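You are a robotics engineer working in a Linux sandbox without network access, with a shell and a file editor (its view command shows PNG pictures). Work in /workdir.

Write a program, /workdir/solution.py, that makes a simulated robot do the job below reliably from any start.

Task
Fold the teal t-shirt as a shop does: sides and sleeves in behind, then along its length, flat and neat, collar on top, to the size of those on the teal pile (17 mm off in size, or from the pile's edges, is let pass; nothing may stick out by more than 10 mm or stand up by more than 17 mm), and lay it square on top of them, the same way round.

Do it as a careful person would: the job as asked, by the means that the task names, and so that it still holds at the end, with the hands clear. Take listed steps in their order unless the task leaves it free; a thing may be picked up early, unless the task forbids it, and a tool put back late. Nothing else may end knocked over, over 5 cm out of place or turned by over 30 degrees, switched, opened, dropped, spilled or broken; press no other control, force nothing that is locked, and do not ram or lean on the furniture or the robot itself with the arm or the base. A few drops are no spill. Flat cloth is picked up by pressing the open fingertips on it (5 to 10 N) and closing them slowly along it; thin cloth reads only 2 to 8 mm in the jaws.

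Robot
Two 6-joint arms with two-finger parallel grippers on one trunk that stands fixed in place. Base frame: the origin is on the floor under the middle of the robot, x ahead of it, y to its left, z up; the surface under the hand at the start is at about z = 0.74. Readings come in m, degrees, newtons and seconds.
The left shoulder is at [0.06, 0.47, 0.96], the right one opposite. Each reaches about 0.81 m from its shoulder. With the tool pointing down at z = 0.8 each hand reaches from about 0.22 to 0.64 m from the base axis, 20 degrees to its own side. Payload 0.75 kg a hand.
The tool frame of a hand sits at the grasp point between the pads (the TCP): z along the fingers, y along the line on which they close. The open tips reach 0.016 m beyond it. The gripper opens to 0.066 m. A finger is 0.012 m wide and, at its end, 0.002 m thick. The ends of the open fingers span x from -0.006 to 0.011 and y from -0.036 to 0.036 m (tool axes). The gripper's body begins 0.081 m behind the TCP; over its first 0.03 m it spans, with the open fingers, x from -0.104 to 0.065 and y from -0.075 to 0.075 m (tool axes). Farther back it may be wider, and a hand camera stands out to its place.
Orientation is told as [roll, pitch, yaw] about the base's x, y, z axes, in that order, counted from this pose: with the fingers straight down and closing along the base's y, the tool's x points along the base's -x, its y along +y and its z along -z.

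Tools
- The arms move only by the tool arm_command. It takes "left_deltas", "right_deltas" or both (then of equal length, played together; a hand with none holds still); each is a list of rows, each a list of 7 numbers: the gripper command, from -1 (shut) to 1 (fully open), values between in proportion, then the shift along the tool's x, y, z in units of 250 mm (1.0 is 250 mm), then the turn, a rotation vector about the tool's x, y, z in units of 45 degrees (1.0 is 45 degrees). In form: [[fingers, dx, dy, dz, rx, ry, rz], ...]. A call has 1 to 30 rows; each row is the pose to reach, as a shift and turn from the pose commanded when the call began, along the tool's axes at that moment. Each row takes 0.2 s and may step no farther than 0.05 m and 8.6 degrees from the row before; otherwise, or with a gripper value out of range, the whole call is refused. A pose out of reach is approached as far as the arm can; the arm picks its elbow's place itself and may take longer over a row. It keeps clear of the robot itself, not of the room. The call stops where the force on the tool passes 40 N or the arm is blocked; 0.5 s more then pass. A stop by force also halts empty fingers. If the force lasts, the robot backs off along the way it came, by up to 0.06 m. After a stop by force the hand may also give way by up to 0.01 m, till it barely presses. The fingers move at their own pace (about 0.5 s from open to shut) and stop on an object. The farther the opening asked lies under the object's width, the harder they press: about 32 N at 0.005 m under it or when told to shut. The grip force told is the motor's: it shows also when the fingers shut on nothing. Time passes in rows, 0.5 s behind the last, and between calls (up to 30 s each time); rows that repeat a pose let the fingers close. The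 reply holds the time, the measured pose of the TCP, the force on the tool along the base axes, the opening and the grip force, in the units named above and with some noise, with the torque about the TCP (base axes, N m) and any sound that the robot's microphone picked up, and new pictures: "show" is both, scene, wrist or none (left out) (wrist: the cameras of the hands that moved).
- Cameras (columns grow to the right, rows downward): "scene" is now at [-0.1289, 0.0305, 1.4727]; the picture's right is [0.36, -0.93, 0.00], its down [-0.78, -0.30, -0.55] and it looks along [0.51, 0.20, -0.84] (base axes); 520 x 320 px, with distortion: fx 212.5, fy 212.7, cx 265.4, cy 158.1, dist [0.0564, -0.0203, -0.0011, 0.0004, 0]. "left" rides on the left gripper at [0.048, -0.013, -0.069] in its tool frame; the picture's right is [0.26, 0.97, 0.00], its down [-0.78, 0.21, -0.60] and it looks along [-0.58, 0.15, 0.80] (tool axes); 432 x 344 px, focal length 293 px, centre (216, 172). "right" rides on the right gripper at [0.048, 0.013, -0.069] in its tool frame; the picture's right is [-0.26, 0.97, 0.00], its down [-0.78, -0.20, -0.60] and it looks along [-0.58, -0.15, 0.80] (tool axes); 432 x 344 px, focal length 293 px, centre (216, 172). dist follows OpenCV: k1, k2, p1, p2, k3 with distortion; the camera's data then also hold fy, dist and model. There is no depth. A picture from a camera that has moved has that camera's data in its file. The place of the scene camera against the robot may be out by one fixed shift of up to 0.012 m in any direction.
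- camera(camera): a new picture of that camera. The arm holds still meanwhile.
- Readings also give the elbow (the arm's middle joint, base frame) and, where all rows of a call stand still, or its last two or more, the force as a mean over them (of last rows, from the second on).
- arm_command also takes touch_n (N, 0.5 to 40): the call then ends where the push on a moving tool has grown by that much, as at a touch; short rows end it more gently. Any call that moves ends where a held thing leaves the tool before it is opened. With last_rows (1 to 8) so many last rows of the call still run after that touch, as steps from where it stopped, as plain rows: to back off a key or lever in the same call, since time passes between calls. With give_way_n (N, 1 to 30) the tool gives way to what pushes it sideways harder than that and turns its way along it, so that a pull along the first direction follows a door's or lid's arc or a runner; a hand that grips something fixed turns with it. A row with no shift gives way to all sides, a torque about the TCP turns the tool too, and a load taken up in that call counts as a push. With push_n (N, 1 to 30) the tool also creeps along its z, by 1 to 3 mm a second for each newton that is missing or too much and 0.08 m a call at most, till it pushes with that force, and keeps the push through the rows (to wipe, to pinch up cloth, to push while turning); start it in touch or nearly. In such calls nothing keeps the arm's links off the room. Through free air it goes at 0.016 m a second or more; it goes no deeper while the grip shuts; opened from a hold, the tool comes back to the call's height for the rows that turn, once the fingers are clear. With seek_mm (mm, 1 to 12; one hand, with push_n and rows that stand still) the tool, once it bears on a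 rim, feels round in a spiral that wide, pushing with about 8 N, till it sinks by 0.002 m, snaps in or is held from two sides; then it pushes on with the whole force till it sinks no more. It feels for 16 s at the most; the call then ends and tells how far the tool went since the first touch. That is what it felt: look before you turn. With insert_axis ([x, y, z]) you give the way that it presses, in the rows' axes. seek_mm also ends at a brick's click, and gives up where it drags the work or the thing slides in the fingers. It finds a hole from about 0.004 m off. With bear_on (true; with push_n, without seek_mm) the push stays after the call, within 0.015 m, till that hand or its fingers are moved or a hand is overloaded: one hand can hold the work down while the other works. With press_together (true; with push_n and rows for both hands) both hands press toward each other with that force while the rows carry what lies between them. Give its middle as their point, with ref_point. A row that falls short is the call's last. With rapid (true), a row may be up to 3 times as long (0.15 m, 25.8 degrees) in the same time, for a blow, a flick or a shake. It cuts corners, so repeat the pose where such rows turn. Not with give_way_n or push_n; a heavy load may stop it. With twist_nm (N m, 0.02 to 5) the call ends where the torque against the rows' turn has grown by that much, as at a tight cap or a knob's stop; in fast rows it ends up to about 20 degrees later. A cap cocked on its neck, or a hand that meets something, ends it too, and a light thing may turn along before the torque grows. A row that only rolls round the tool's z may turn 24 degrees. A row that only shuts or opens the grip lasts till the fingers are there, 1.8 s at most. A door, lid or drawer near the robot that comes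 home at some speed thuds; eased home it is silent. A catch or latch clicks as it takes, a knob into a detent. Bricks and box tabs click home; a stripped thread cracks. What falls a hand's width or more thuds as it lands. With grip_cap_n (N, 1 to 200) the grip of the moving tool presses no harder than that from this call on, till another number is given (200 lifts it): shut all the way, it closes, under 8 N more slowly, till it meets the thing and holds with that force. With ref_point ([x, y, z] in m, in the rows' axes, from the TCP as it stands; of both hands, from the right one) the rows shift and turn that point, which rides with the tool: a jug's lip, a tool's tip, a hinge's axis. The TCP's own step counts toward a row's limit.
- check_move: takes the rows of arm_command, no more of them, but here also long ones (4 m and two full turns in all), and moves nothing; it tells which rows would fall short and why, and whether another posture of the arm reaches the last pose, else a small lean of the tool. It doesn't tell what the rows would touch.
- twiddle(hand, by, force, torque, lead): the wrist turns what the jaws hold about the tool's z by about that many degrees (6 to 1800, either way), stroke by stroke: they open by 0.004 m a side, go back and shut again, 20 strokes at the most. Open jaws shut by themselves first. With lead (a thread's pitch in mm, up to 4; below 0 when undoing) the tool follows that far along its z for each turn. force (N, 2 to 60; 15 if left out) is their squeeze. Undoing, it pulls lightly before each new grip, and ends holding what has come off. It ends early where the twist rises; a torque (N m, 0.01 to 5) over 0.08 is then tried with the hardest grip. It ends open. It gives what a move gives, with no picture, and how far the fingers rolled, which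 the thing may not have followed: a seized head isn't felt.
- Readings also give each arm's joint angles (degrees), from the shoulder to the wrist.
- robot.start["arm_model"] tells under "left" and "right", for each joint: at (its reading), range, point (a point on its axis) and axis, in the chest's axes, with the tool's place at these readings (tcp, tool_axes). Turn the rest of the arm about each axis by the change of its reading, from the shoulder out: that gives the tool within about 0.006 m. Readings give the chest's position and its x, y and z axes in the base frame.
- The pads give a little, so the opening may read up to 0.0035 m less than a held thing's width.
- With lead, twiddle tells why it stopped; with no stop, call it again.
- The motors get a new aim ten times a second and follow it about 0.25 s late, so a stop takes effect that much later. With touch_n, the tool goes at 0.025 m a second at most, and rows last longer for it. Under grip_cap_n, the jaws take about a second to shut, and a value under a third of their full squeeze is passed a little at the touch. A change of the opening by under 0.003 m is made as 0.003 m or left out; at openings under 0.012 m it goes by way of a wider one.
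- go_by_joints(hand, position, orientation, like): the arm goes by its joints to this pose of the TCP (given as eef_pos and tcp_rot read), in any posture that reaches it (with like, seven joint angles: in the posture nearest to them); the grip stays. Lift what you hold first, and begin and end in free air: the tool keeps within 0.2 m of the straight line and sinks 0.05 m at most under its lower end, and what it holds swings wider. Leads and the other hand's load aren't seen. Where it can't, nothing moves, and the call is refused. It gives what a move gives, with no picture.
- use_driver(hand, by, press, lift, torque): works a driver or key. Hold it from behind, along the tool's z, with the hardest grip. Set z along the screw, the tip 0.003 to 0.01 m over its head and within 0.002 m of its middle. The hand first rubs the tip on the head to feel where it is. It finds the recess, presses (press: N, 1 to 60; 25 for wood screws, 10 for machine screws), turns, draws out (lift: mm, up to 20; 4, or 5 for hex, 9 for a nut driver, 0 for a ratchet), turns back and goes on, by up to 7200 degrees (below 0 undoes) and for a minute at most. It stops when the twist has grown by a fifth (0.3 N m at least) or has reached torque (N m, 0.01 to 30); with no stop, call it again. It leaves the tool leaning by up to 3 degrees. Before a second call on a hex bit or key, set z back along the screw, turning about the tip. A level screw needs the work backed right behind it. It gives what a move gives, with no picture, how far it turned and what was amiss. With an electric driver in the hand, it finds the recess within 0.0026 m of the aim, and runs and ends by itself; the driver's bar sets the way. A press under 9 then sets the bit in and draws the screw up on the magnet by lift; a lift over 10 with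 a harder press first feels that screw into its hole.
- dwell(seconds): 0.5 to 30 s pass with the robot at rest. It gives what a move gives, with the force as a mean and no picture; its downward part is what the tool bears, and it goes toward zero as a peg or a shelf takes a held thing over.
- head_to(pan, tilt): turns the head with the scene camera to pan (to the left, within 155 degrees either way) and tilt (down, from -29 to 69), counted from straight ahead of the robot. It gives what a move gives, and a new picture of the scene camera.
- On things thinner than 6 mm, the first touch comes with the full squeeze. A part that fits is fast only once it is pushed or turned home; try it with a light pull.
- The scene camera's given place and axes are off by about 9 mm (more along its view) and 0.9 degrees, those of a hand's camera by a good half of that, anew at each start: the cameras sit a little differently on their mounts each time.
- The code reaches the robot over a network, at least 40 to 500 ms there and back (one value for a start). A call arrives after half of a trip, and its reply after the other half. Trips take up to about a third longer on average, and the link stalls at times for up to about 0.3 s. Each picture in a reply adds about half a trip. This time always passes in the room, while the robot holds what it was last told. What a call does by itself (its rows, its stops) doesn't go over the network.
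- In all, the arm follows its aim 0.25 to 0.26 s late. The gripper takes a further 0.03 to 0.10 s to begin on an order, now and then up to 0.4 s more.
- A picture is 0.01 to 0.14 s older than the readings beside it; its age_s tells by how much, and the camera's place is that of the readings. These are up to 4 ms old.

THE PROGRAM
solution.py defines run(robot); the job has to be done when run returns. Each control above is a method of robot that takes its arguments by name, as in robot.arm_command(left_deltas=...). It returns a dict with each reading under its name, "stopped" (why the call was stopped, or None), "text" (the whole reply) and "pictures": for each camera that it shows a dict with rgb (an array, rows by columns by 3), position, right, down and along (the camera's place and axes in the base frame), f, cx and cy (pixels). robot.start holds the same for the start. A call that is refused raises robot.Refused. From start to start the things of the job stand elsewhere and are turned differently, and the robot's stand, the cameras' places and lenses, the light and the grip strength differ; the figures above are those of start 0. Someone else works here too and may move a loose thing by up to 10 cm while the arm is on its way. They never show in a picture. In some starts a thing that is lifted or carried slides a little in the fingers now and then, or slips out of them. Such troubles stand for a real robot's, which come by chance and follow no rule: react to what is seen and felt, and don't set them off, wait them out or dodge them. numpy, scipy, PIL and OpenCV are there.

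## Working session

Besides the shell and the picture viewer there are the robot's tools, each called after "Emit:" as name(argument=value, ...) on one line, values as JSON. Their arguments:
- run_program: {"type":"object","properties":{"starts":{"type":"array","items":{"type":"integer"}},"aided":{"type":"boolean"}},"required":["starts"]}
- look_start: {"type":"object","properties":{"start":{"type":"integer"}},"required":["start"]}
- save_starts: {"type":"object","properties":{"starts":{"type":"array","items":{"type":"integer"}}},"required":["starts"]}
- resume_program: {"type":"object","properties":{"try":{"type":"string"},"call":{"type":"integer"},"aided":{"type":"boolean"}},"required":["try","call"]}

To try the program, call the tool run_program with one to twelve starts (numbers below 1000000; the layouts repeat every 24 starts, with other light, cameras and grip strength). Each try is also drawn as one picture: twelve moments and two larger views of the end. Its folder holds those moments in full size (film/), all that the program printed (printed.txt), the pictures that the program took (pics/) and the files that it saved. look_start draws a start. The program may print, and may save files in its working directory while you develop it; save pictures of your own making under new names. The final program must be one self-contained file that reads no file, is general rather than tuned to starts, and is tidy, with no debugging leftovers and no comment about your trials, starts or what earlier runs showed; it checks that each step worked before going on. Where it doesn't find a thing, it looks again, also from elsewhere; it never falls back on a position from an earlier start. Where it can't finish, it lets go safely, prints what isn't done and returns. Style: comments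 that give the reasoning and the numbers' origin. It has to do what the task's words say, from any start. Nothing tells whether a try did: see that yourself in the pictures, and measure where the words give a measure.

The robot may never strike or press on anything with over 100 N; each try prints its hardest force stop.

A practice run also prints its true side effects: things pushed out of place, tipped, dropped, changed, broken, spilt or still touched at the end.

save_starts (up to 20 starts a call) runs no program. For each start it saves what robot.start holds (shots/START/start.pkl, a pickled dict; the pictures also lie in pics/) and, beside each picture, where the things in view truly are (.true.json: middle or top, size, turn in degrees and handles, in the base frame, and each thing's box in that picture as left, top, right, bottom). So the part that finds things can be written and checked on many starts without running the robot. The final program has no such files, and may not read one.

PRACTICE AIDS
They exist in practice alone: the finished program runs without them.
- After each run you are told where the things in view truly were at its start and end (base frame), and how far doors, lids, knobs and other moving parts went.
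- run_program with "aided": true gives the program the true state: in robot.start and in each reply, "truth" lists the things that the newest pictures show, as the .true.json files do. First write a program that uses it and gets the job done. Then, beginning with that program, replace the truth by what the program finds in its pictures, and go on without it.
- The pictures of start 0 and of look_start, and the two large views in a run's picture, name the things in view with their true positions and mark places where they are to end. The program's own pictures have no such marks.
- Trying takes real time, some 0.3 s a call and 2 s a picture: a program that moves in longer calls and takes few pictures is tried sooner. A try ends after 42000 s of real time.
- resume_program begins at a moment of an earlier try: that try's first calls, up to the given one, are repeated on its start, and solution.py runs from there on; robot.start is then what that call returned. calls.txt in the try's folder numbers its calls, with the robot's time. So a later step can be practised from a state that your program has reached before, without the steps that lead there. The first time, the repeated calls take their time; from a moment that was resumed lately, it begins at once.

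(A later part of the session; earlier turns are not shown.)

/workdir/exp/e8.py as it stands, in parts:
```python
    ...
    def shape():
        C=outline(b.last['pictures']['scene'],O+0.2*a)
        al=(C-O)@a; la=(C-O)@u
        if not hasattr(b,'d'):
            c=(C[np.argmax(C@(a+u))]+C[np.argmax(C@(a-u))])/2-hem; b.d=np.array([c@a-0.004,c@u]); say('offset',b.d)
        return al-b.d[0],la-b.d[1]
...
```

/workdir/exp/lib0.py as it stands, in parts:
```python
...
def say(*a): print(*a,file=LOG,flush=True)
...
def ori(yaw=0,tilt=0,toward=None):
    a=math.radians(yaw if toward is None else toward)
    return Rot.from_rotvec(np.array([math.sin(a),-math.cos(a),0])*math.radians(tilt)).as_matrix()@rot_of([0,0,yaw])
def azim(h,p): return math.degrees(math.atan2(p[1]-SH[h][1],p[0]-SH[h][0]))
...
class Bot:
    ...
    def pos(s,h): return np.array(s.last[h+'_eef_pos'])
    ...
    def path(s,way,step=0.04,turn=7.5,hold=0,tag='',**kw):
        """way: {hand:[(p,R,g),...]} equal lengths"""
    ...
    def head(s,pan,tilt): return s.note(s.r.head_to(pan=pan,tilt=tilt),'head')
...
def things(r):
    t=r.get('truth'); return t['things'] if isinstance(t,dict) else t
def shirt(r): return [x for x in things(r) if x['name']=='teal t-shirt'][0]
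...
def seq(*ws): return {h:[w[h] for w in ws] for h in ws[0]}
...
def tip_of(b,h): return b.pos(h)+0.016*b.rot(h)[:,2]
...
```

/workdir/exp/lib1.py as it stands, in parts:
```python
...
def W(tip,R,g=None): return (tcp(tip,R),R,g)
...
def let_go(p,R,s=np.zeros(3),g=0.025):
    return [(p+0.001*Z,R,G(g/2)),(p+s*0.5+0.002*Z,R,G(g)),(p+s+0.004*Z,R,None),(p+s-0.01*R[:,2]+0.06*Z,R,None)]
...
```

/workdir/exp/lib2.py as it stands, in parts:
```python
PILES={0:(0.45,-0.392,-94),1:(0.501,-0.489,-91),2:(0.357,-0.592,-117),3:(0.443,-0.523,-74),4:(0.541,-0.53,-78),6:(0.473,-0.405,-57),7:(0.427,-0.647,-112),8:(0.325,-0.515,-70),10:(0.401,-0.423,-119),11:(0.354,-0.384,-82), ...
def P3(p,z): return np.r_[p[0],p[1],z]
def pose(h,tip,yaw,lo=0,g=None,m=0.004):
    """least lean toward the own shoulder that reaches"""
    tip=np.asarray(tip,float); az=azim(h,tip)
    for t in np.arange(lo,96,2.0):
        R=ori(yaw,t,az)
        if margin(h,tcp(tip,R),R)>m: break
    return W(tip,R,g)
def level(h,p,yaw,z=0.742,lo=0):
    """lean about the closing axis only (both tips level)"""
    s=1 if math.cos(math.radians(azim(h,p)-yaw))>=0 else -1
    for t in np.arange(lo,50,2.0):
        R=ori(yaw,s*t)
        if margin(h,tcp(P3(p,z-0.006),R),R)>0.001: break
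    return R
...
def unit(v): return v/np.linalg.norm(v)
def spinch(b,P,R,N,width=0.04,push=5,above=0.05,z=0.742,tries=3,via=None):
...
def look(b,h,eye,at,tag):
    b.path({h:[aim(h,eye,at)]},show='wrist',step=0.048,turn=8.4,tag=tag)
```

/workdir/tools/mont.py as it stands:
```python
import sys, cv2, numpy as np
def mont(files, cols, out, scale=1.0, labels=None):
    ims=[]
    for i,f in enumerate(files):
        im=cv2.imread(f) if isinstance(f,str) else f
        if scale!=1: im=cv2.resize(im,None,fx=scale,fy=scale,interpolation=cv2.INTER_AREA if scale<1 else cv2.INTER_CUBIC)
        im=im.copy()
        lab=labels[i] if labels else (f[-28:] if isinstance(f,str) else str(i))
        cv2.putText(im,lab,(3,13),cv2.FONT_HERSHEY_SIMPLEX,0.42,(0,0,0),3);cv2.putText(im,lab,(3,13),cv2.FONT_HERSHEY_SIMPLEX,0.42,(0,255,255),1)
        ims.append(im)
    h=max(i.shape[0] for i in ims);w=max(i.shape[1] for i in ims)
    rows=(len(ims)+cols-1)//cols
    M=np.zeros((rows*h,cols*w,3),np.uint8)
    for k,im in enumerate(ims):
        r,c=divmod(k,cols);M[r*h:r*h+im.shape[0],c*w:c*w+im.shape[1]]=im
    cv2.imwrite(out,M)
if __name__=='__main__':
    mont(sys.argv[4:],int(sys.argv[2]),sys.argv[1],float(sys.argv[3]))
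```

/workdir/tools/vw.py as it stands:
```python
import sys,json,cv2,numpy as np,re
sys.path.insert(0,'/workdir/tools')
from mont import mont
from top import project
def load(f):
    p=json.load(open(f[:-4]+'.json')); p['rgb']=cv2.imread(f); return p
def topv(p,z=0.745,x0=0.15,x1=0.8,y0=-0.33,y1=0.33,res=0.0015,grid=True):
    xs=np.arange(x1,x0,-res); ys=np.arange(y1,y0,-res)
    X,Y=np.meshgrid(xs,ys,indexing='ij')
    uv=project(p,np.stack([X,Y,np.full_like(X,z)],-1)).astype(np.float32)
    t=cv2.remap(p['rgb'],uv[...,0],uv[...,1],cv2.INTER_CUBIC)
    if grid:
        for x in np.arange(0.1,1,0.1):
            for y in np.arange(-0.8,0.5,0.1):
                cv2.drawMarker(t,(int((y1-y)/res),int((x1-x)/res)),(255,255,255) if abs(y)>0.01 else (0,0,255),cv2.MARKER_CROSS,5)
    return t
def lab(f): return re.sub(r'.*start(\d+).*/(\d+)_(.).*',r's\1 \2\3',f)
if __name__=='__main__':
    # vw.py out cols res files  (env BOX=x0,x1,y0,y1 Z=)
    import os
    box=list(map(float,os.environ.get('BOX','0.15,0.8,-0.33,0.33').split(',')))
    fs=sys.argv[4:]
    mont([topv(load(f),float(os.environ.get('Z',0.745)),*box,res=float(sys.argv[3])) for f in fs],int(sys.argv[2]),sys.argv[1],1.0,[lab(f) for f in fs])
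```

View /workdir/v/a.png

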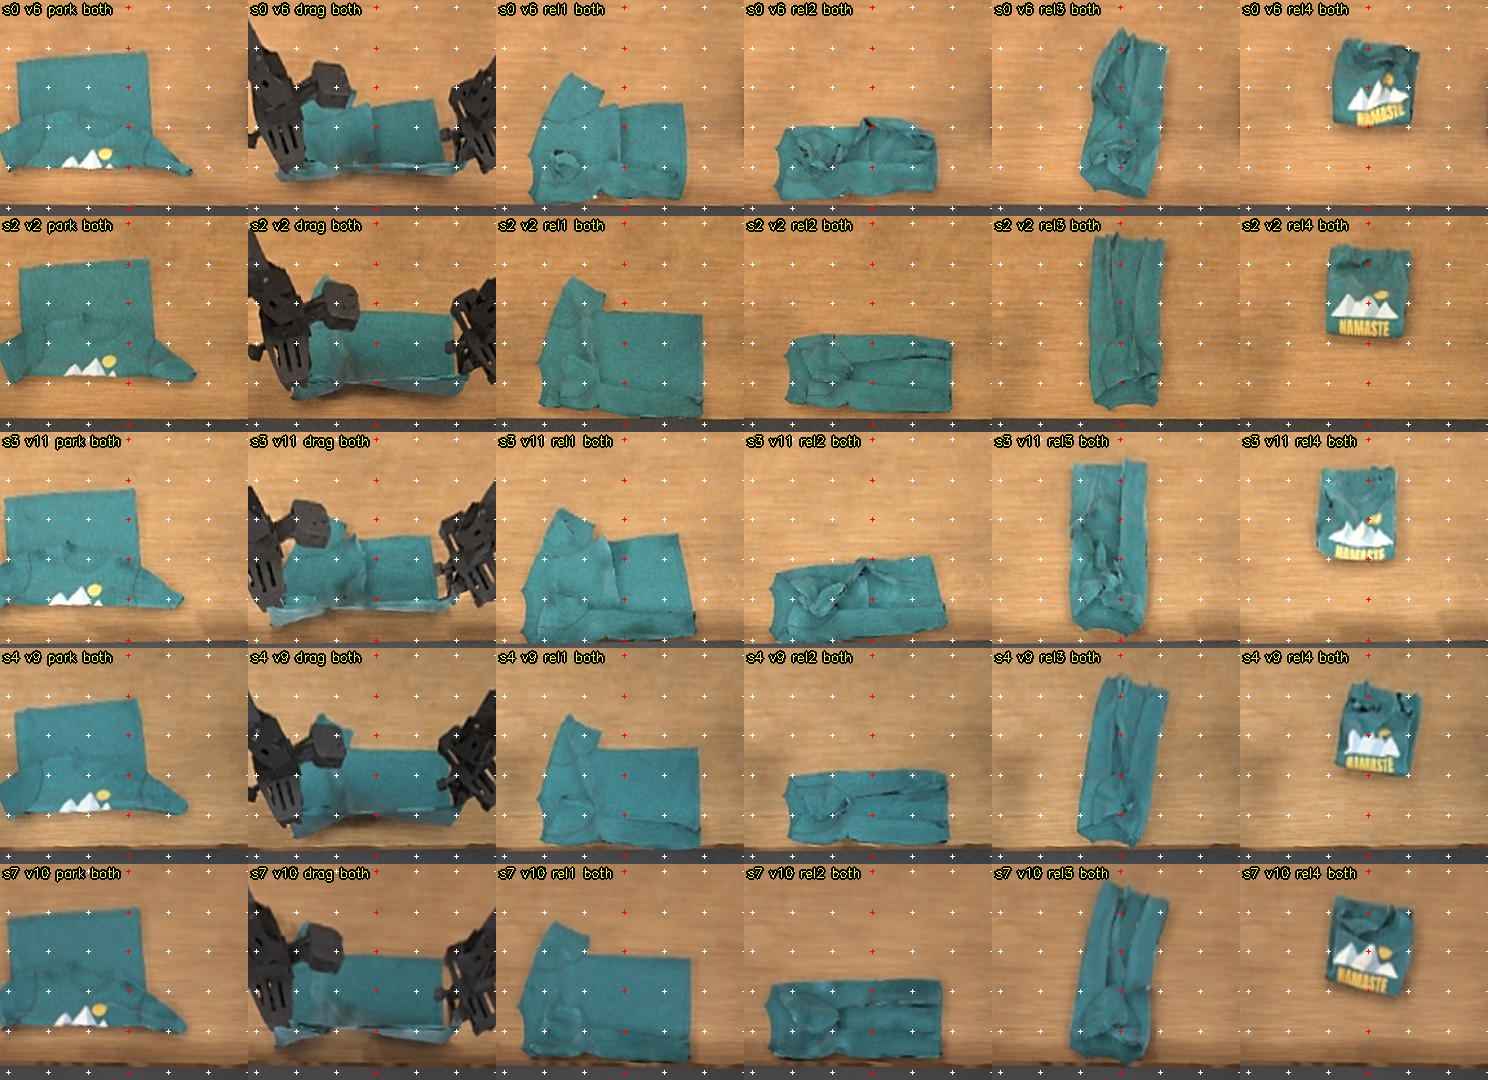

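View /workdir/v/b.png

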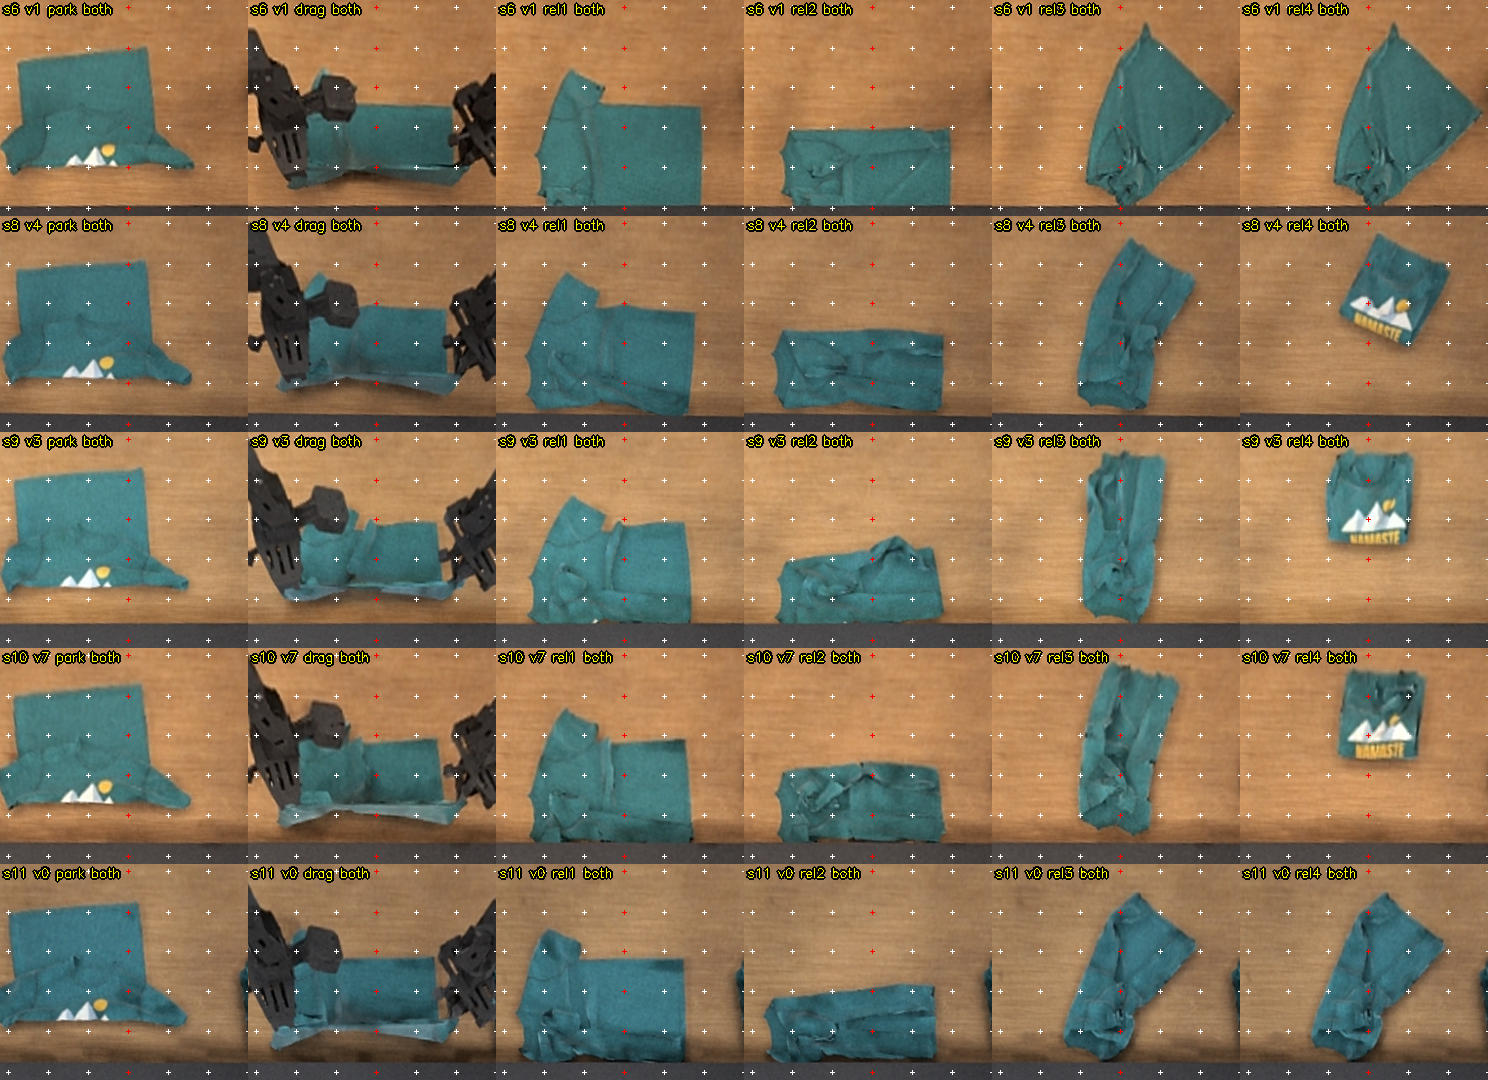

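```bash
cd /workdir && python tools/pics.py v/a.png 4 0.85 011 's:hang,s:out,r:v2,r:v3' 2,7,9,10; grep -E "variant|frame|held|shift|grips|hem|!!" runs/011_start{2,9}/log.txt; for s in 0 2 3 4 7 8 9 10; do grep -A3 -E "rel2|rel4" runs/011_start$s/log.txt | grep shirt | awk '{printf "%s ", $NF}'; echo; done
```

```text
runs/011_start2/log.txt:variant 2 wide 0.0 shake 1 mode 2
runs/011_start2/log.txt:frame [0.3141748  0.25695176] [-0.02216878 -0.99975424] span 0.3342528982671653
runs/011_start2/log.txt:held left [-0.    -0.017  0.01 ]
runs/011_start2/log.txt:held right [-0.012 -0.006 -0.008]
runs/011_start2/log.txt:frame [0.31121564 0.25550237] [-0.01487956 -0.99988929] span 0.3356799070543246
runs/011_start2/log.txt:shift [0.018 0.   ]
runs/011_start2/log.txt:grips 0.11817524181026302 0.21358225683300192 0.4108228355932358 0.14135827405066329
runs/011_start2/log.txt:   !! margin right -0.008
runs/011_start2/log.txt:frame [ 0.24200512 -0.01135055] [0.99957323 0.02921243]
runs/011_start2/log.txt:hem 0.36743274381585217
runs/011_start2/log.txt:   !! margin right -0.037
runs/011_start9/log.txt:variant 3 wide 0.015 shake 1 mode 0
runs/011_start9/log.txt:frame [0.28285141 0.25558625] [ 0.03790575 -0.99928132] span 0.2867228627089232
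runs/011_start9/log.txt:held left [ 0.007 -0.014  0.002]
runs/011_start9/log.txt:held right [-0.01  -0.009 -0.011]
runs/011_start9/log.txt:frame [0.2797561  0.25483044] [ 0.04607661 -0.99893791] span 0.288294987816299
runs/011_start9/log.txt:shift [ 0.012 -0.001]
runs/011_start9/log.txt:grips 0.140914540218783 0.21354839042922308 0.38850165812718984 0.15187776977476972
runs/011_start9/log.txt:   !! margin right -0.008
runs/011_start9/log.txt:frame [0.22305095 0.01610466] [ 0.99575389 -0.09205537]
runs/011_start9/log.txt:hem 0.37915312942969454
runs/011_start9/log.txt:   !! margin right -0.023
0.794 0.801 
0.782 0.785 
0.796 0.787 
0.788 0.79 
0.778 0.786 
0.771 0.779 
0.787 0.784 
0.787 0.805 
```

View /workdir/v/a.png

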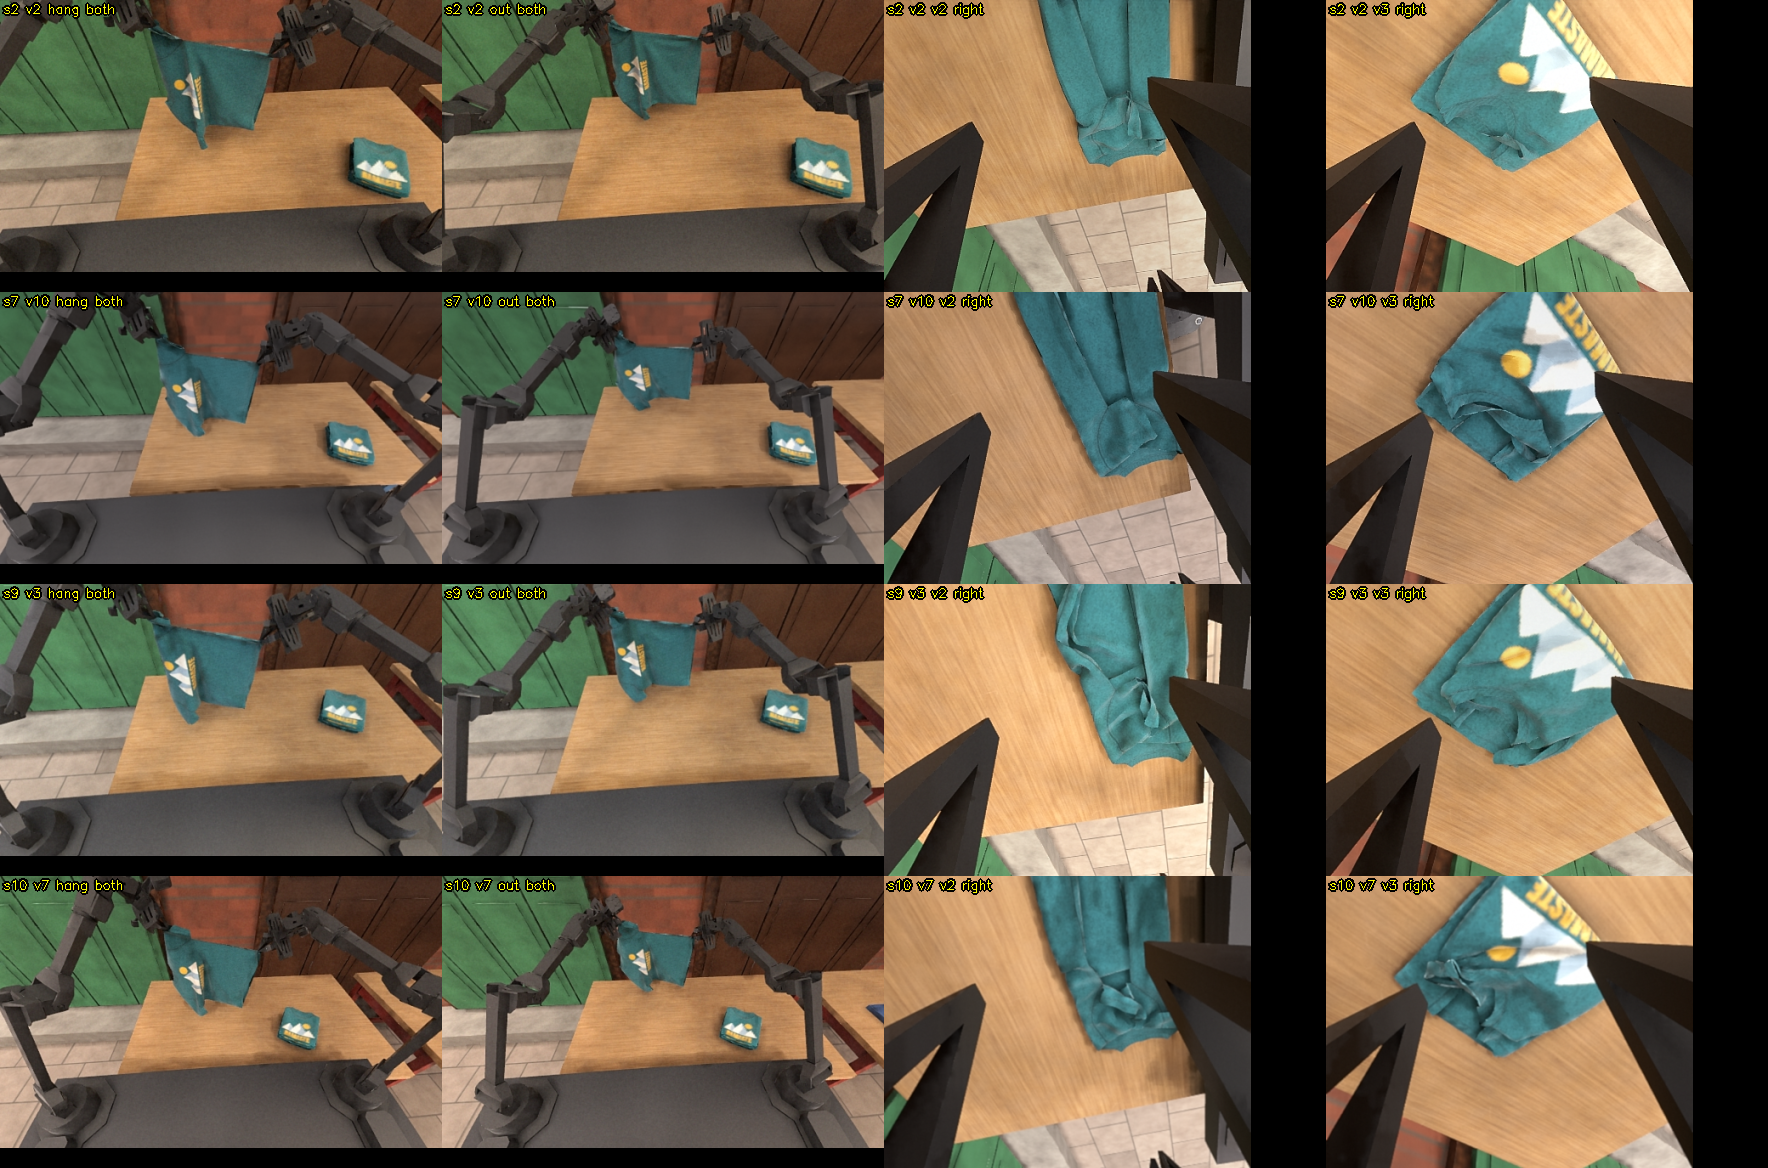

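```bash
cd /workdir && CROP=140,40,380,260 python tools/pics.py v/a.png 8 0.95 011 's:raise,s:length' 2,7,9,10;  python tools/pics.py v/b.png 6 0.6 011 'l:down:-1,r:down:-1,l:pinch:-1,r:pinch:-1,l:length,r:length' 2,7,9,10; python -c "
import cv2,numpy as np
a=cv2.imread('v/a.png');b=cv2.imread('v/b.png');w=max(a.shape[1],b.shape[1])
cv2.imwrite('v/a.png',np.vstack([np.pad(i,((0,0),(0,w-i.shape[1]),(0,0))) for i in (a,b)]))"; tail -32 runs/011_start7/log.txt | grep -v shirt | cut -c1-150
```

```text
     right [0.239, -0.0646, 0.7639] [0.8, 11.7, -99.3] err [ 4. -8. -4.] F [-0.6, -2.2, 0.8] gap 0.0396 0.1
[28] pinch both t=98.5 real=817 stop=None []
     left [0.2665, 0.0895, 0.7611] [-0.3, 12.4, 80.5] err [-1. -7. -6.] F [-0.1, 2.4, 5.8] gap 0.0 2.8
     right [0.2398, -0.0608, 0.7609] [1.0, 11.9, -99.1] err [ 5. -4. -7.] F [-0.3, -3.5, 5.6] gap 0.0018 18.7
[29] hover left t=100.1 real=831 stop=None []
     left [0.2684, 0.0959, 0.781] [0.3, 11.5, 80.1] err [-3.  1. -8.] F [0.3, -1.8, -1.0] gap 0.04 0.0
[30] down left t=100.9 real=839 stop=None []
     left [0.2708, 0.0952, 0.7652] [0.0, 11.8, 80.2] err [-4.  1. -2.] F [-0.8, 1.3, -0.2] gap 0.04 0.1
[31] pinch left t=103.9 real=867 stop=None []
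     left [0.2765, 0.0907, 0.7606] [-0.3, 12.4, 80.4] err [ 1. -3. -7.] F [-1.6, 1.5, 7.3] gap 0.0024 24.2
[32] raise both t=106.2 real=887 stop=None []
     left [0.3017, 0.0903, 0.9178] [-8.5, 9.6, 79.7] err [ -6.   3. -18.] F [0.6, -0.2, -1.0] gap 0.0024 23.9
     right [0.2779, -0.0711, 0.9208] [4.1, 12.9, -99.3] err [ -5.  -3. -15.] F [0.2, 0.2, -0.4] gap 0.0018 18.4
hem 0.37145838574316364
[33] length both t=109.0 real=912 stop=None []
     left [0.5611, 0.045, 0.7736] [-18.5, 10.9, 78.7] err [ -6.   1. -11.] F [-4.5, 2.7, 0.8] gap 0.0024 23.7
     right [0.5379, -0.1112, 0.777] [9.2, 10.8, -98.8] err [-6. -0. -8.] F [-2.3, -2.3, 1.2] gap 0.0018 18.9
[34] rel4 both t=114.0 real=937 stop=None []
     left [0.3303, 0.358, 0.9265] [-0.4, -9.5, -34.8] err [ 0. -2. -4.] F [1.8, -0.6, 0.2] gap 0.0248 0.1
     right [0.3284, -0.3578, 0.9225] [1.1, -9.8, 34.6] err [-2.  2. -8.] F [2.1, 0.6, -0.4] gap 0.0246 0.0
   !! margin right -0.01
[35] v3 right t=116.4 real=939 stop=None ['right hand out of reach, approached as far as the arm can: row 7 (row 7: the arm is stretched; short by 0.0
     right [0.459, -0.0791, 0.9695] [0.7, 2.7, 58.2] err [ 2. -5. -9.] F [-1.4, -0.8, -0.7] gap 0.0656 0.1
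```

View /workdir/v/a.png

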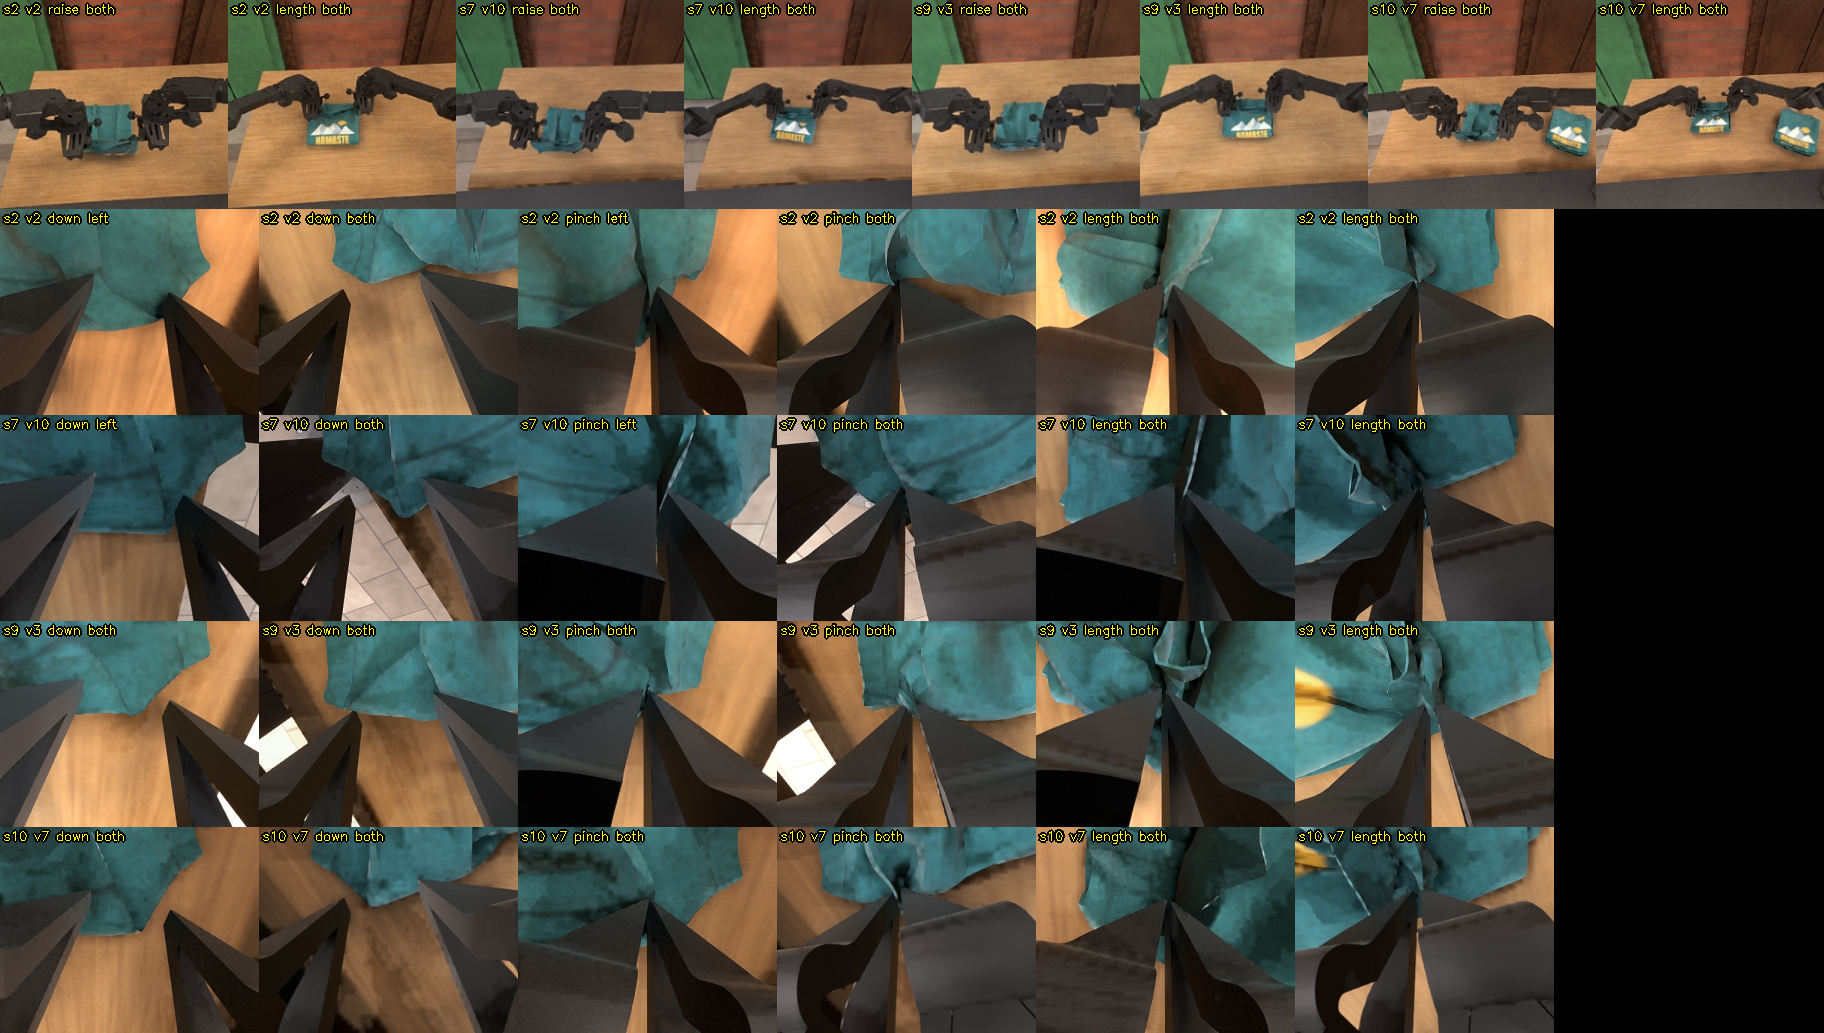

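```bash
cd /workdir && tail -4 runs/011_start2/calls.txt; python - <<'EOF'
import pickle
L=pickle.load(open('/workdir/runs/011_start2/log.pkl','rb'))
print(L[-2][0],L[-2][1]['truth'])
print(L[-2][1]['text'])
EOF
cat > exp/t1.py <<'EOF'
START=2
def quad(b):
    c=np.array(shirt(b.last)['corners'])[:,:2]; say('corners',c.round(3).tolist()); return c
def pack(b,A):
    c=quad(b); m=c.mean(0); U=np.array([-A[1],A[0]])
    q={(np.sign((p-m)@A),np.sign((p-m)@U)):p for p in c}
    a=unit(q[1,1]+q[1,-1]-q[-1,1]-q[-1,-1])
    return m,a,np.array([-a[1],a[0]]),q
def ang(v): return math.degrees(math.atan2(v[1],v[0]))
def job(b,robot):
    px,py,pyaw=PILES[START]; pc=np.array([px,py]); pa=math.radians(pyaw+90); A=np.array([math.cos(pa),math.sin(pa)]); U=np.array([-A[1],A[0]])
    c,a,u,q=pack(b,np.array([1.,0])); h='right'
    c1=pc+A*0.24+U*0.2
    def press(s,z):
        p=c+(c1-c)*s; yaw=ang(a)+(ang(A)-ang(a))*s+35
        return {h:W(P3(p,z),level(h,p,yaw),1)}
    b.path(seq(press(0,0.85),press(0,0.765)),step=0.048,turn=8.4,tag='p_down',show='both')
    b.path(seq(*[press(0,0.765)]*5,*[press(s,0.765) for s in np.linspace(0,1,7)[1:]]),step=0.025,turn=8.4,push_n=4,tag='slide',show='both')
    b.path({h:[(b.pos(h)+0.07*Z,None),([0.33,-0.2,0.95],ori(45,10))]},step=0.048,turn=8.4,tag='up')
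    b.head(-35,47)
    c,a,u,q=pack(b,A)
    look(b,'right',[c[0]-0.1,c[1],1.05],P3(c,0.75),'v1')
EOF
cat exp/lib0.py exp/lib1.py exp/lib2.py exp/t1.py > solution.py
```

```text
32 93.0 s arm_command
33 95.6 s arm_command
34 100.6 s arm_command
35 103.2 s arm_command
rel4 both [{'name': 'teal t-shirt', 'centre': [0.504, 0.018, 0.755], 'corners': [[0.414, -0.071, 0.756], [0.625, -0.083, 0.743], [0.631, 0.109, 0.745], [0.424, 0.117, 0.757]], 'top_z': 0.785, 'own_corners': [[0.625, 0.057, 0.757], [0.621, -0.039, 0.755], [0.475, 0.037, 0.767], [0.469, 0.019, 0.744]], 'lies_open': 0.29, 'neck': [0.6, 0.005, 0.749]}, {'name': 'folded teal t-shirt', 'centre': [0.357, -0.592, 0.792], 'size': [0.189, 0.229, 0.021], 'yaw': -117.0, 'tilt': 0, 'foot_top_z': [0.782, 0.802]}, {'name': 'folded teal t-shirt', 'centre': [0.356, -0.596, 0.771], 'size': [0.189, 0.229, 0.021], 'yaw': -116.0, 'tilt': 0, 'foot_top_z': [0.758, 0.783]}, {'name': 'folded teal t-shirt', 'centre': [0.363, -0.593, 0.75], 'size': [0.189, 0.229, 0.021], 'yaw': -119.0, 'tilt': 0, 'foot_top_z': [0.738, 0.762]}]
time_s: 100.6
left_eef_pos: [0.3291, 0.3578, 0.9229]
left_tcp_rot: [-0.1, -9.4, -34.8]
left_contact_force: [1.6, -0.8, -0.1]
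left_torque: [-0.05, -0.02, 0.04]
left_finger_gap: 0.0252
left_finger_force: 0.0
left_joint angles: [21.0, -11.7, 0.0, 130.8, 3.0, 51.9, -15.5]
left_elbow: [0.058, 0.4709, 1.2659]
right_eef_pos: [0.3317, -0.3567, 0.9278]
right_tcp_rot: [0.6, -10.2, 34.3]
right_contact_force: [1.8, 1.7, -0.2]
right_torque: [0.02, -0.02, -0.04]
right_finger_gap: 0.025
right_finger_force: 0.1
right_joint angles: [20.6, -12.0, 0.0, 130.1, 3.8, 52.2, -15.9]
right_elbow: [0.0561, -0.471, 1.266]
left joints allow a turn about the tool's z of: [160.0, -190.0]
right joints allow a turn about the tool's z of: [190.0, -150.0]
chest position: [0.0001, -0.0, 0.9599]
chest axes: [[1.0, 0.0, 0.0], [0.0, 1.0, 0.0], [0.0, 0.0, 1.0]]
head pan, tilt: [-4.0, 47.0]
```

```bash
cd /workdir && cat >> exp/t1.py <<'EOF'
    k=q[-1,-1]; D=unit(k-c); g=k-0.012*D
    yaw=ang(D)+90
    yaw=(yaw-azim(h,g)+90)%180-90+azim(h,g)
    R=level(h,g,yaw)
    if not spinch(b,{h:g},{h:R},{h:D},0.045,above=0.08): return
    p0=tip_of(b,h); end=pc+A*((p0[:2]-c)@a)+U*((p0[:2]-c)@u); dy=ang(A)-ang(a); e=unit(end-p0[:2]); L=np.linalg.norm(end-p0[:2])
    def at(s,z): return pose(h,P3(p0[:2]+e*s,z),yaw+dy*s/L)
    b.path({h:[at(0.0,0.79),at(0.02,0.83),at(0.10,0.83)]},step=0.02,turn=8.4,tag='climb',show='both')
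    b.path({h:[at(0.2,0.825)]},step=0.02,turn=8.4,tag='climb',show='both')
    b.path({h:[at(L-0.02,0.82),at(L,0.815)]},step=0.02,turn=8.4,tag='climb',show='both')
    b.path({h:let_go(*b.cmd[h],g=0.035)+[(P3(end,0.98),None,None),([0.33,-0.2,1.0],ori(45,10),1)]},step=0.048,turn=8.4,tag='off',show='scene')
    quad(b); say(things(b.last))
    look(b,'right',P3(pc-0.1*A,1.1),P3(pc,0.81),'v2')
EOF
cat exp/lib0.py exp/lib1.py exp/lib2.py exp/t1.py > solution.py
```

```text
(no output)
```

Emit:
resume_program(try="runs/011_start2", call=34, aided=true)

```text
start 2: the program ran to its end; ended at 143 s after 13 calls; force stops 0; side effects: none; picture: runs/012_start2/film.png
truly, at the start (base frame, m): teal t-shirt middle [0.386, -0.03, 0.768], its own corners (two of the hem, then the upper outer ends) [[0.321, -0.022, 0.742], [0.363, -0.104, 0.742], [0.397, -0.125, 0.741], [0.329, 0.045, 0.741]], the middle of its top edge [0.487, -0.034, 0.742], 20% lying open; folded teal t-shirt middle [0.357, -0.592, 0.792], turned -117.0 degrees; folded teal t-shirt middle [0.356, -0.596, 0.771], turned -116.0 degrees; folded teal t-shirt middle [0.363, -0.593, 0.75], turned -119.0 degrees
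truly, at the end (base frame, m): teal t-shirt middle [0.33, -0.568, 0.81], its own corners (two of the hem, then the upper outer ends) [[0.466, -0.549, 0.802], [0.433, -0.641, 0.814], [0.316, -0.546, 0.822], [0.302, -0.55, 0.807]], the middle of its top edge [0.414, -0.612, 0.809], 29% lying open; folded teal t-shirt middle [0.326, -0.603, 0.792], turned -115.0 degrees; folded teal t-shirt middle [0.363, -0.593, 0.75], turned -119.0 degrees
```

```bash
cd /workdir && cut -c1-260 runs/012_start2/log.txt | grep -v "shirt \[" ; python tools/pics.py v/a.png 4 0.85 012 's:.' ; python tools/pics.py v/b.png 5 0.8 012 'r:slide|v1|climb|v2|down|pinch'; python -c "
import cv2,numpy as np
a=cv2.imread('v/a.png');b=cv2.imread('v/b.png');w=max(a.shape[1],b.shape[1])
cv2.imwrite('v/a.png',np.vstack([np.pad(i,((0,0),(0,w-i.shape[1]),(0,0))) for i in (a,b)]))"
```

```text
corners [[0.414, -0.071], [0.625, -0.083], [0.631, 0.109], [0.424, 0.117]]
[1] p_down right t=103.5 real=3 stop=None []
     right [0.513, 0.0092, 0.7795] [-0.5, -25.5, 33.0] err [-5. -5.  0.] F [-0.6, 0.6, 0.4] gap 0.0657 0.0
[2] slide right t=110.0 real=57 stop=None []
     right [0.6627, -0.5101, 0.7624] [0.6, -5.5, 8.5] err [  3.  13. -19.] F [-4.4, 2.1, 4.4] gap 0.0655 0.0
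[3] up right t=113.2 real=68 stop=None []
     right [0.3316, -0.2062, 0.9359] [-1.2, -9.4, 45.2] err [  2.  -6. -14.] F [1.1, 1.6, 0.3] gap 0.0657 0.0
[4] head t=114.6 real=70 stop=None []
corners [[0.529, -0.545], [0.718, -0.645], [0.801, -0.473], [0.615, -0.38]]
   !! margin right -0.007
[5] v1 right t=117.4 real=71 stop=None []
     right [0.6062, -0.5173, 0.9699] [-0.1, 5.8, 0.2] err [-1. -7. -7.] F [-2.3, -0.1, 0.4] gap 0.0657 0.1
[6] hover right t=120.5 real=74 stop=None []
     right [0.542, -0.5477, 0.791] [0.7, -0.3, -75.6] err [ 1. -6.  1.] F [1.4, 0.8, 0.6] gap 0.0447 0.0
[7] down right t=121.3 real=80 stop=None []
     right [0.5407, -0.5476, 0.7675] [0.8, -0.3, -76.1] err [  1. -10.  -1.] F [1.4, 0.6, 2.4] gap 0.0447 0.2
[8] pinch right t=128.6 real=127 stop=None []
     right [0.5429, -0.5468, 0.7641] [1.2, -0.6, -76.2] err [ 3. -9. -4.] F [-0.3, 0.3, 7.3] gap 0.0089 3.8
[9] climb right t=131.3 real=149 stop=None []
     right [0.445, -0.5664, 0.8369] [-1.3, 0.7, -75.9] err [-2.  6. -9.] F [2.5, 0.2, 0.0] gap 0.0042 22.9
[10] climb right t=133.2 real=165 stop=None []
     right [0.3502, -0.5944, 0.8354] [-0.9, 0.7, -75.9] err [ 0.  4. -6.] F [3.3, 0.2, 0.1] gap 0.0042 23.2
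[11] climb right t=135.4 real=183 stop=None []
     right [0.2371, -0.625, 0.8312] [-0.3, 0.5, -75.8] err [2. 4. 0.] F [2.9, 0.0, 0.2] gap 0.0043 23.7
[12] off right t=140.5 real=199 stop=None []
     right [0.3281, -0.2047, 0.9925] [0.1, -8.7, 44.2] err [-2. -5. -7.] F [-1.6, -1.2, -0.9] gap 0.066 0.0
corners [[0.216, -0.621], [0.42, -0.692], [0.475, -0.529], [0.277, -0.457]]
[{'name': 'teal t-shirt', 'centre': [0.33, -0.568, 0.81], 'corners': [[0.216, -0.621, 0.811], [0.42, -0.692, 0.805], [0.475, -0.529, 0.768], [0.277, -0.457, 0.812]], 'top_z': 0.836, 'own_corners': [[0.466, -0.549, 0.802], [0.433, -0.641, 0.814], [0.316, -0.546
[13] v2 right t=143.0 real=200 stop=None []
     right [0.3032, -0.5631, 1.0216] [-0.1, 5.9, -26.9] err [-2.  2. -5.] F [-1.7, 0.2, -0.9] gap 0.066 0.1
```

View /workdir/v/a.png

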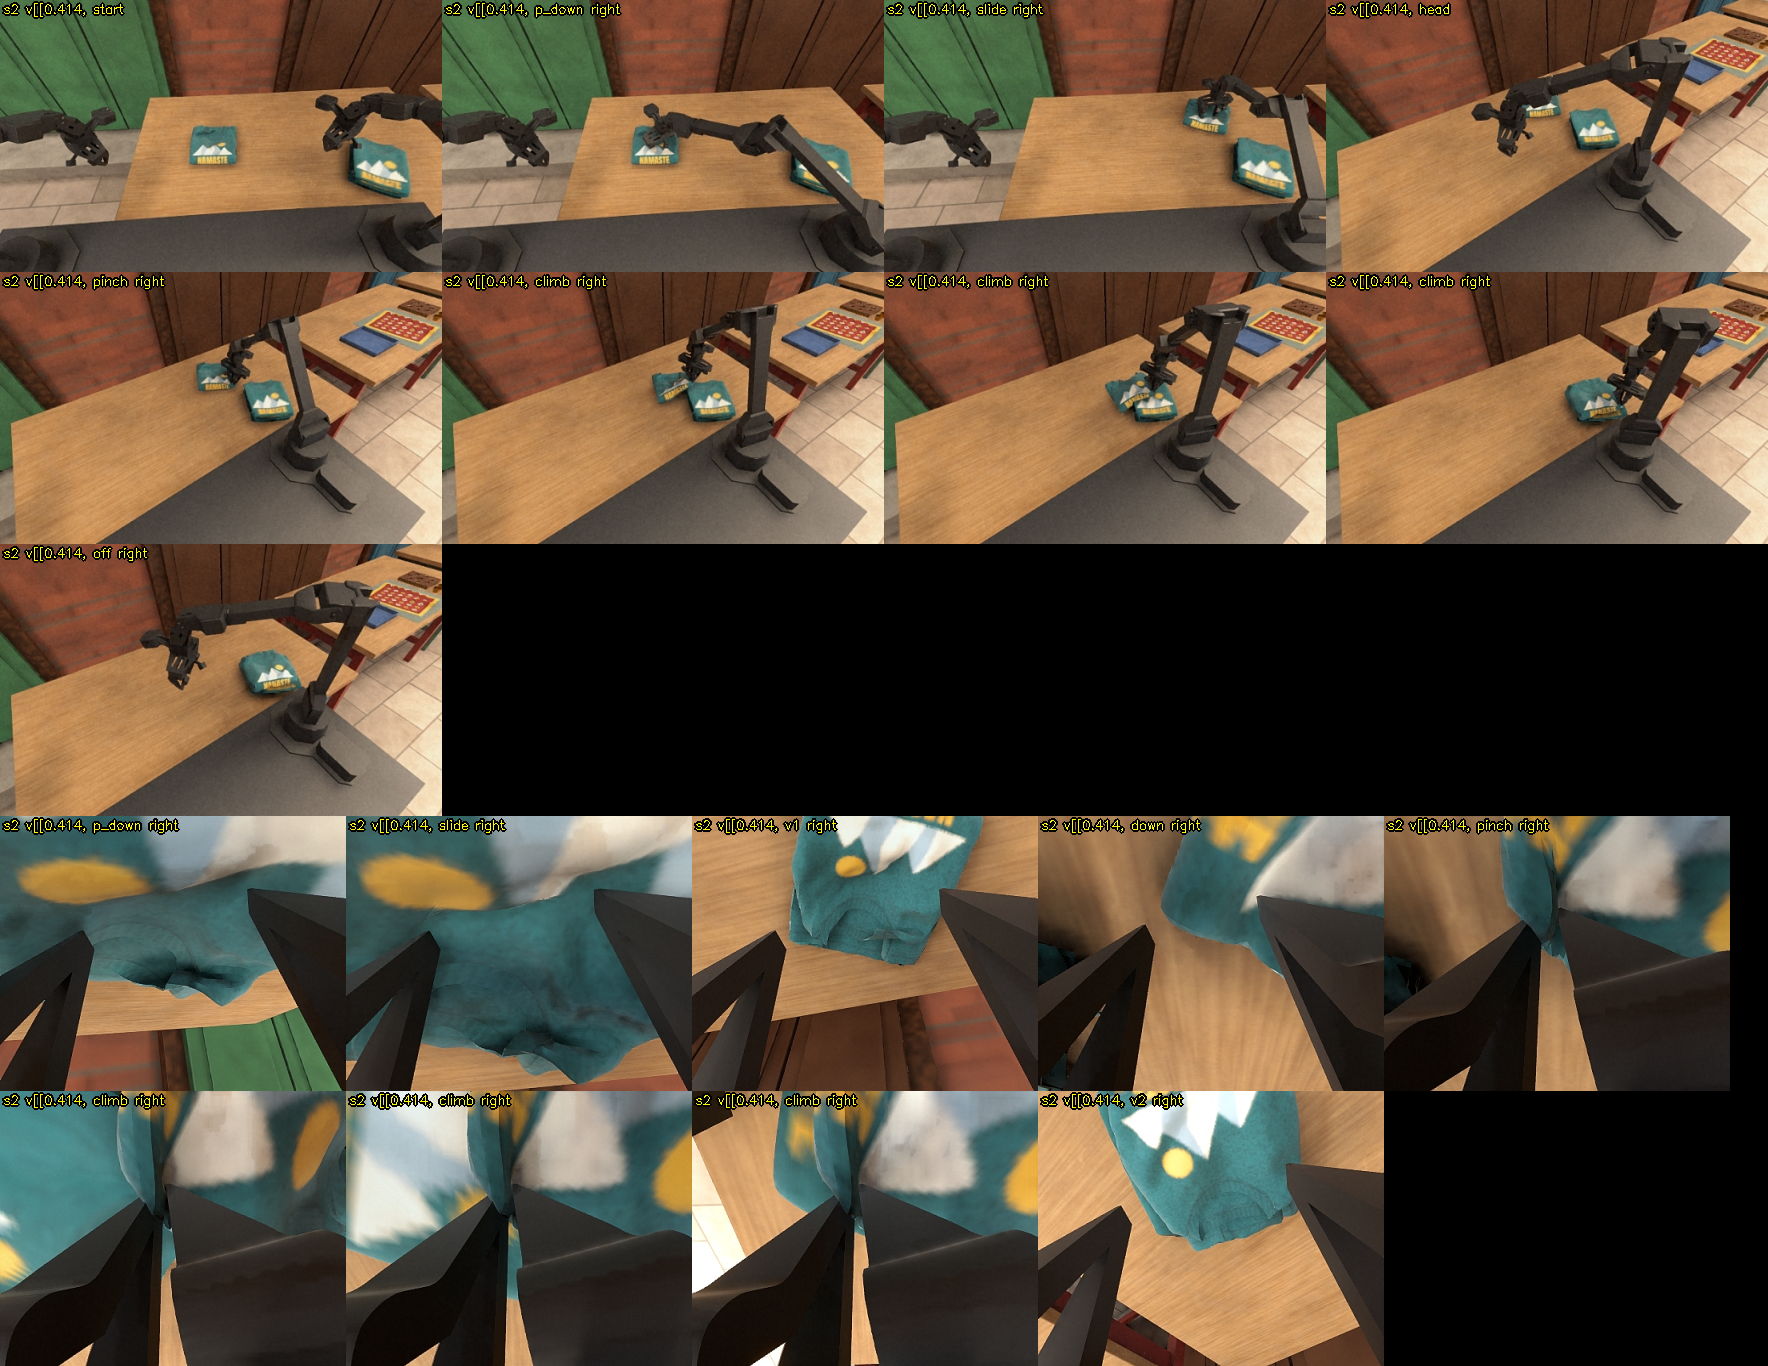

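```bash
cd /workdir && python - <<'EOF'
import pickle
L=pickle.load(open('/workdir/runs/012_start2/log.pkl','rb'))
for t,r,c in L[7:]:
    T=r.get('truth') or []
    print(t,[(x['centre'],x.get('yaw')) for x in T if x['name'].startswith('fold')],[x['corners'] for x in T if not x['name'].startswith('fold')])
EOF
python - <<'EOF'
import cv2
im=cv2.imread('/workdir/runs/012_start2/film.png'); print(im.shape)
cv2.imwrite('/workdir/v/a.png',im[im.shape[0]*50//100:])
EOF
```

```text
down right [([0.363, -0.593, 0.75], -119.0), ([0.357, -0.592, 0.792], -117.0), ([0.356, -0.596, 0.771], -116.0)] [[[0.527, -0.544, 0.748], [0.718, -0.645, 0.743], [0.801, -0.473, 0.746], [0.615, -0.379, 0.757]]]
pinch right [([0.363, -0.593, 0.75], -119.0), ([0.357, -0.592, 0.792], -117.0), ([0.356, -0.596, 0.771], -116.0)] [[[0.532, -0.555, 0.74], [0.706, -0.649, 0.743], [0.793, -0.478, 0.747], [0.604, -0.383, 0.758]]]
climb right [([0.357, -0.592, 0.792], -117.0), ([0.356, -0.596, 0.771], -116.0), ([0.363, -0.593, 0.75], -119.0)] [[[0.435, -0.554, 0.823], [0.587, -0.662, 0.743], [0.671, -0.488, 0.747], [0.477, -0.405, 0.764]]]
climb right [([0.357, -0.592, 0.792], -117.0), ([0.355, -0.596, 0.771], -116.0), ([0.363, -0.593, 0.75], -119.0)] [[[0.354, -0.615, 0.812], [0.485, -0.662, 0.803], [0.579, -0.494, 0.742], [0.378, -0.442, 0.766]]]
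climb right [([0.326, -0.603, 0.792], -115.0), ([0.363, -0.593, 0.75], -119.0)] [[[0.241, -0.647, 0.808], [0.42, -0.692, 0.805], [0.473, -0.523, 0.756], [0.276, -0.458, 0.813]]]
off right [] [[[0.216, -0.621, 0.811], [0.42, -0.692, 0.805], [0.475, -0.529, 0.768], [0.277, -0.457, 0.812]]]
v2 right [([0.326, -0.603, 0.792], -115.0), ([0.363, -0.593, 0.75], -119.0)] [[[0.216, -0.621, 0.811], [0.42, -0.692, 0.805], [0.475, -0.529, 0.768], [0.277, -0.457, 0.812]]]
(1000, 1280, 3)
```

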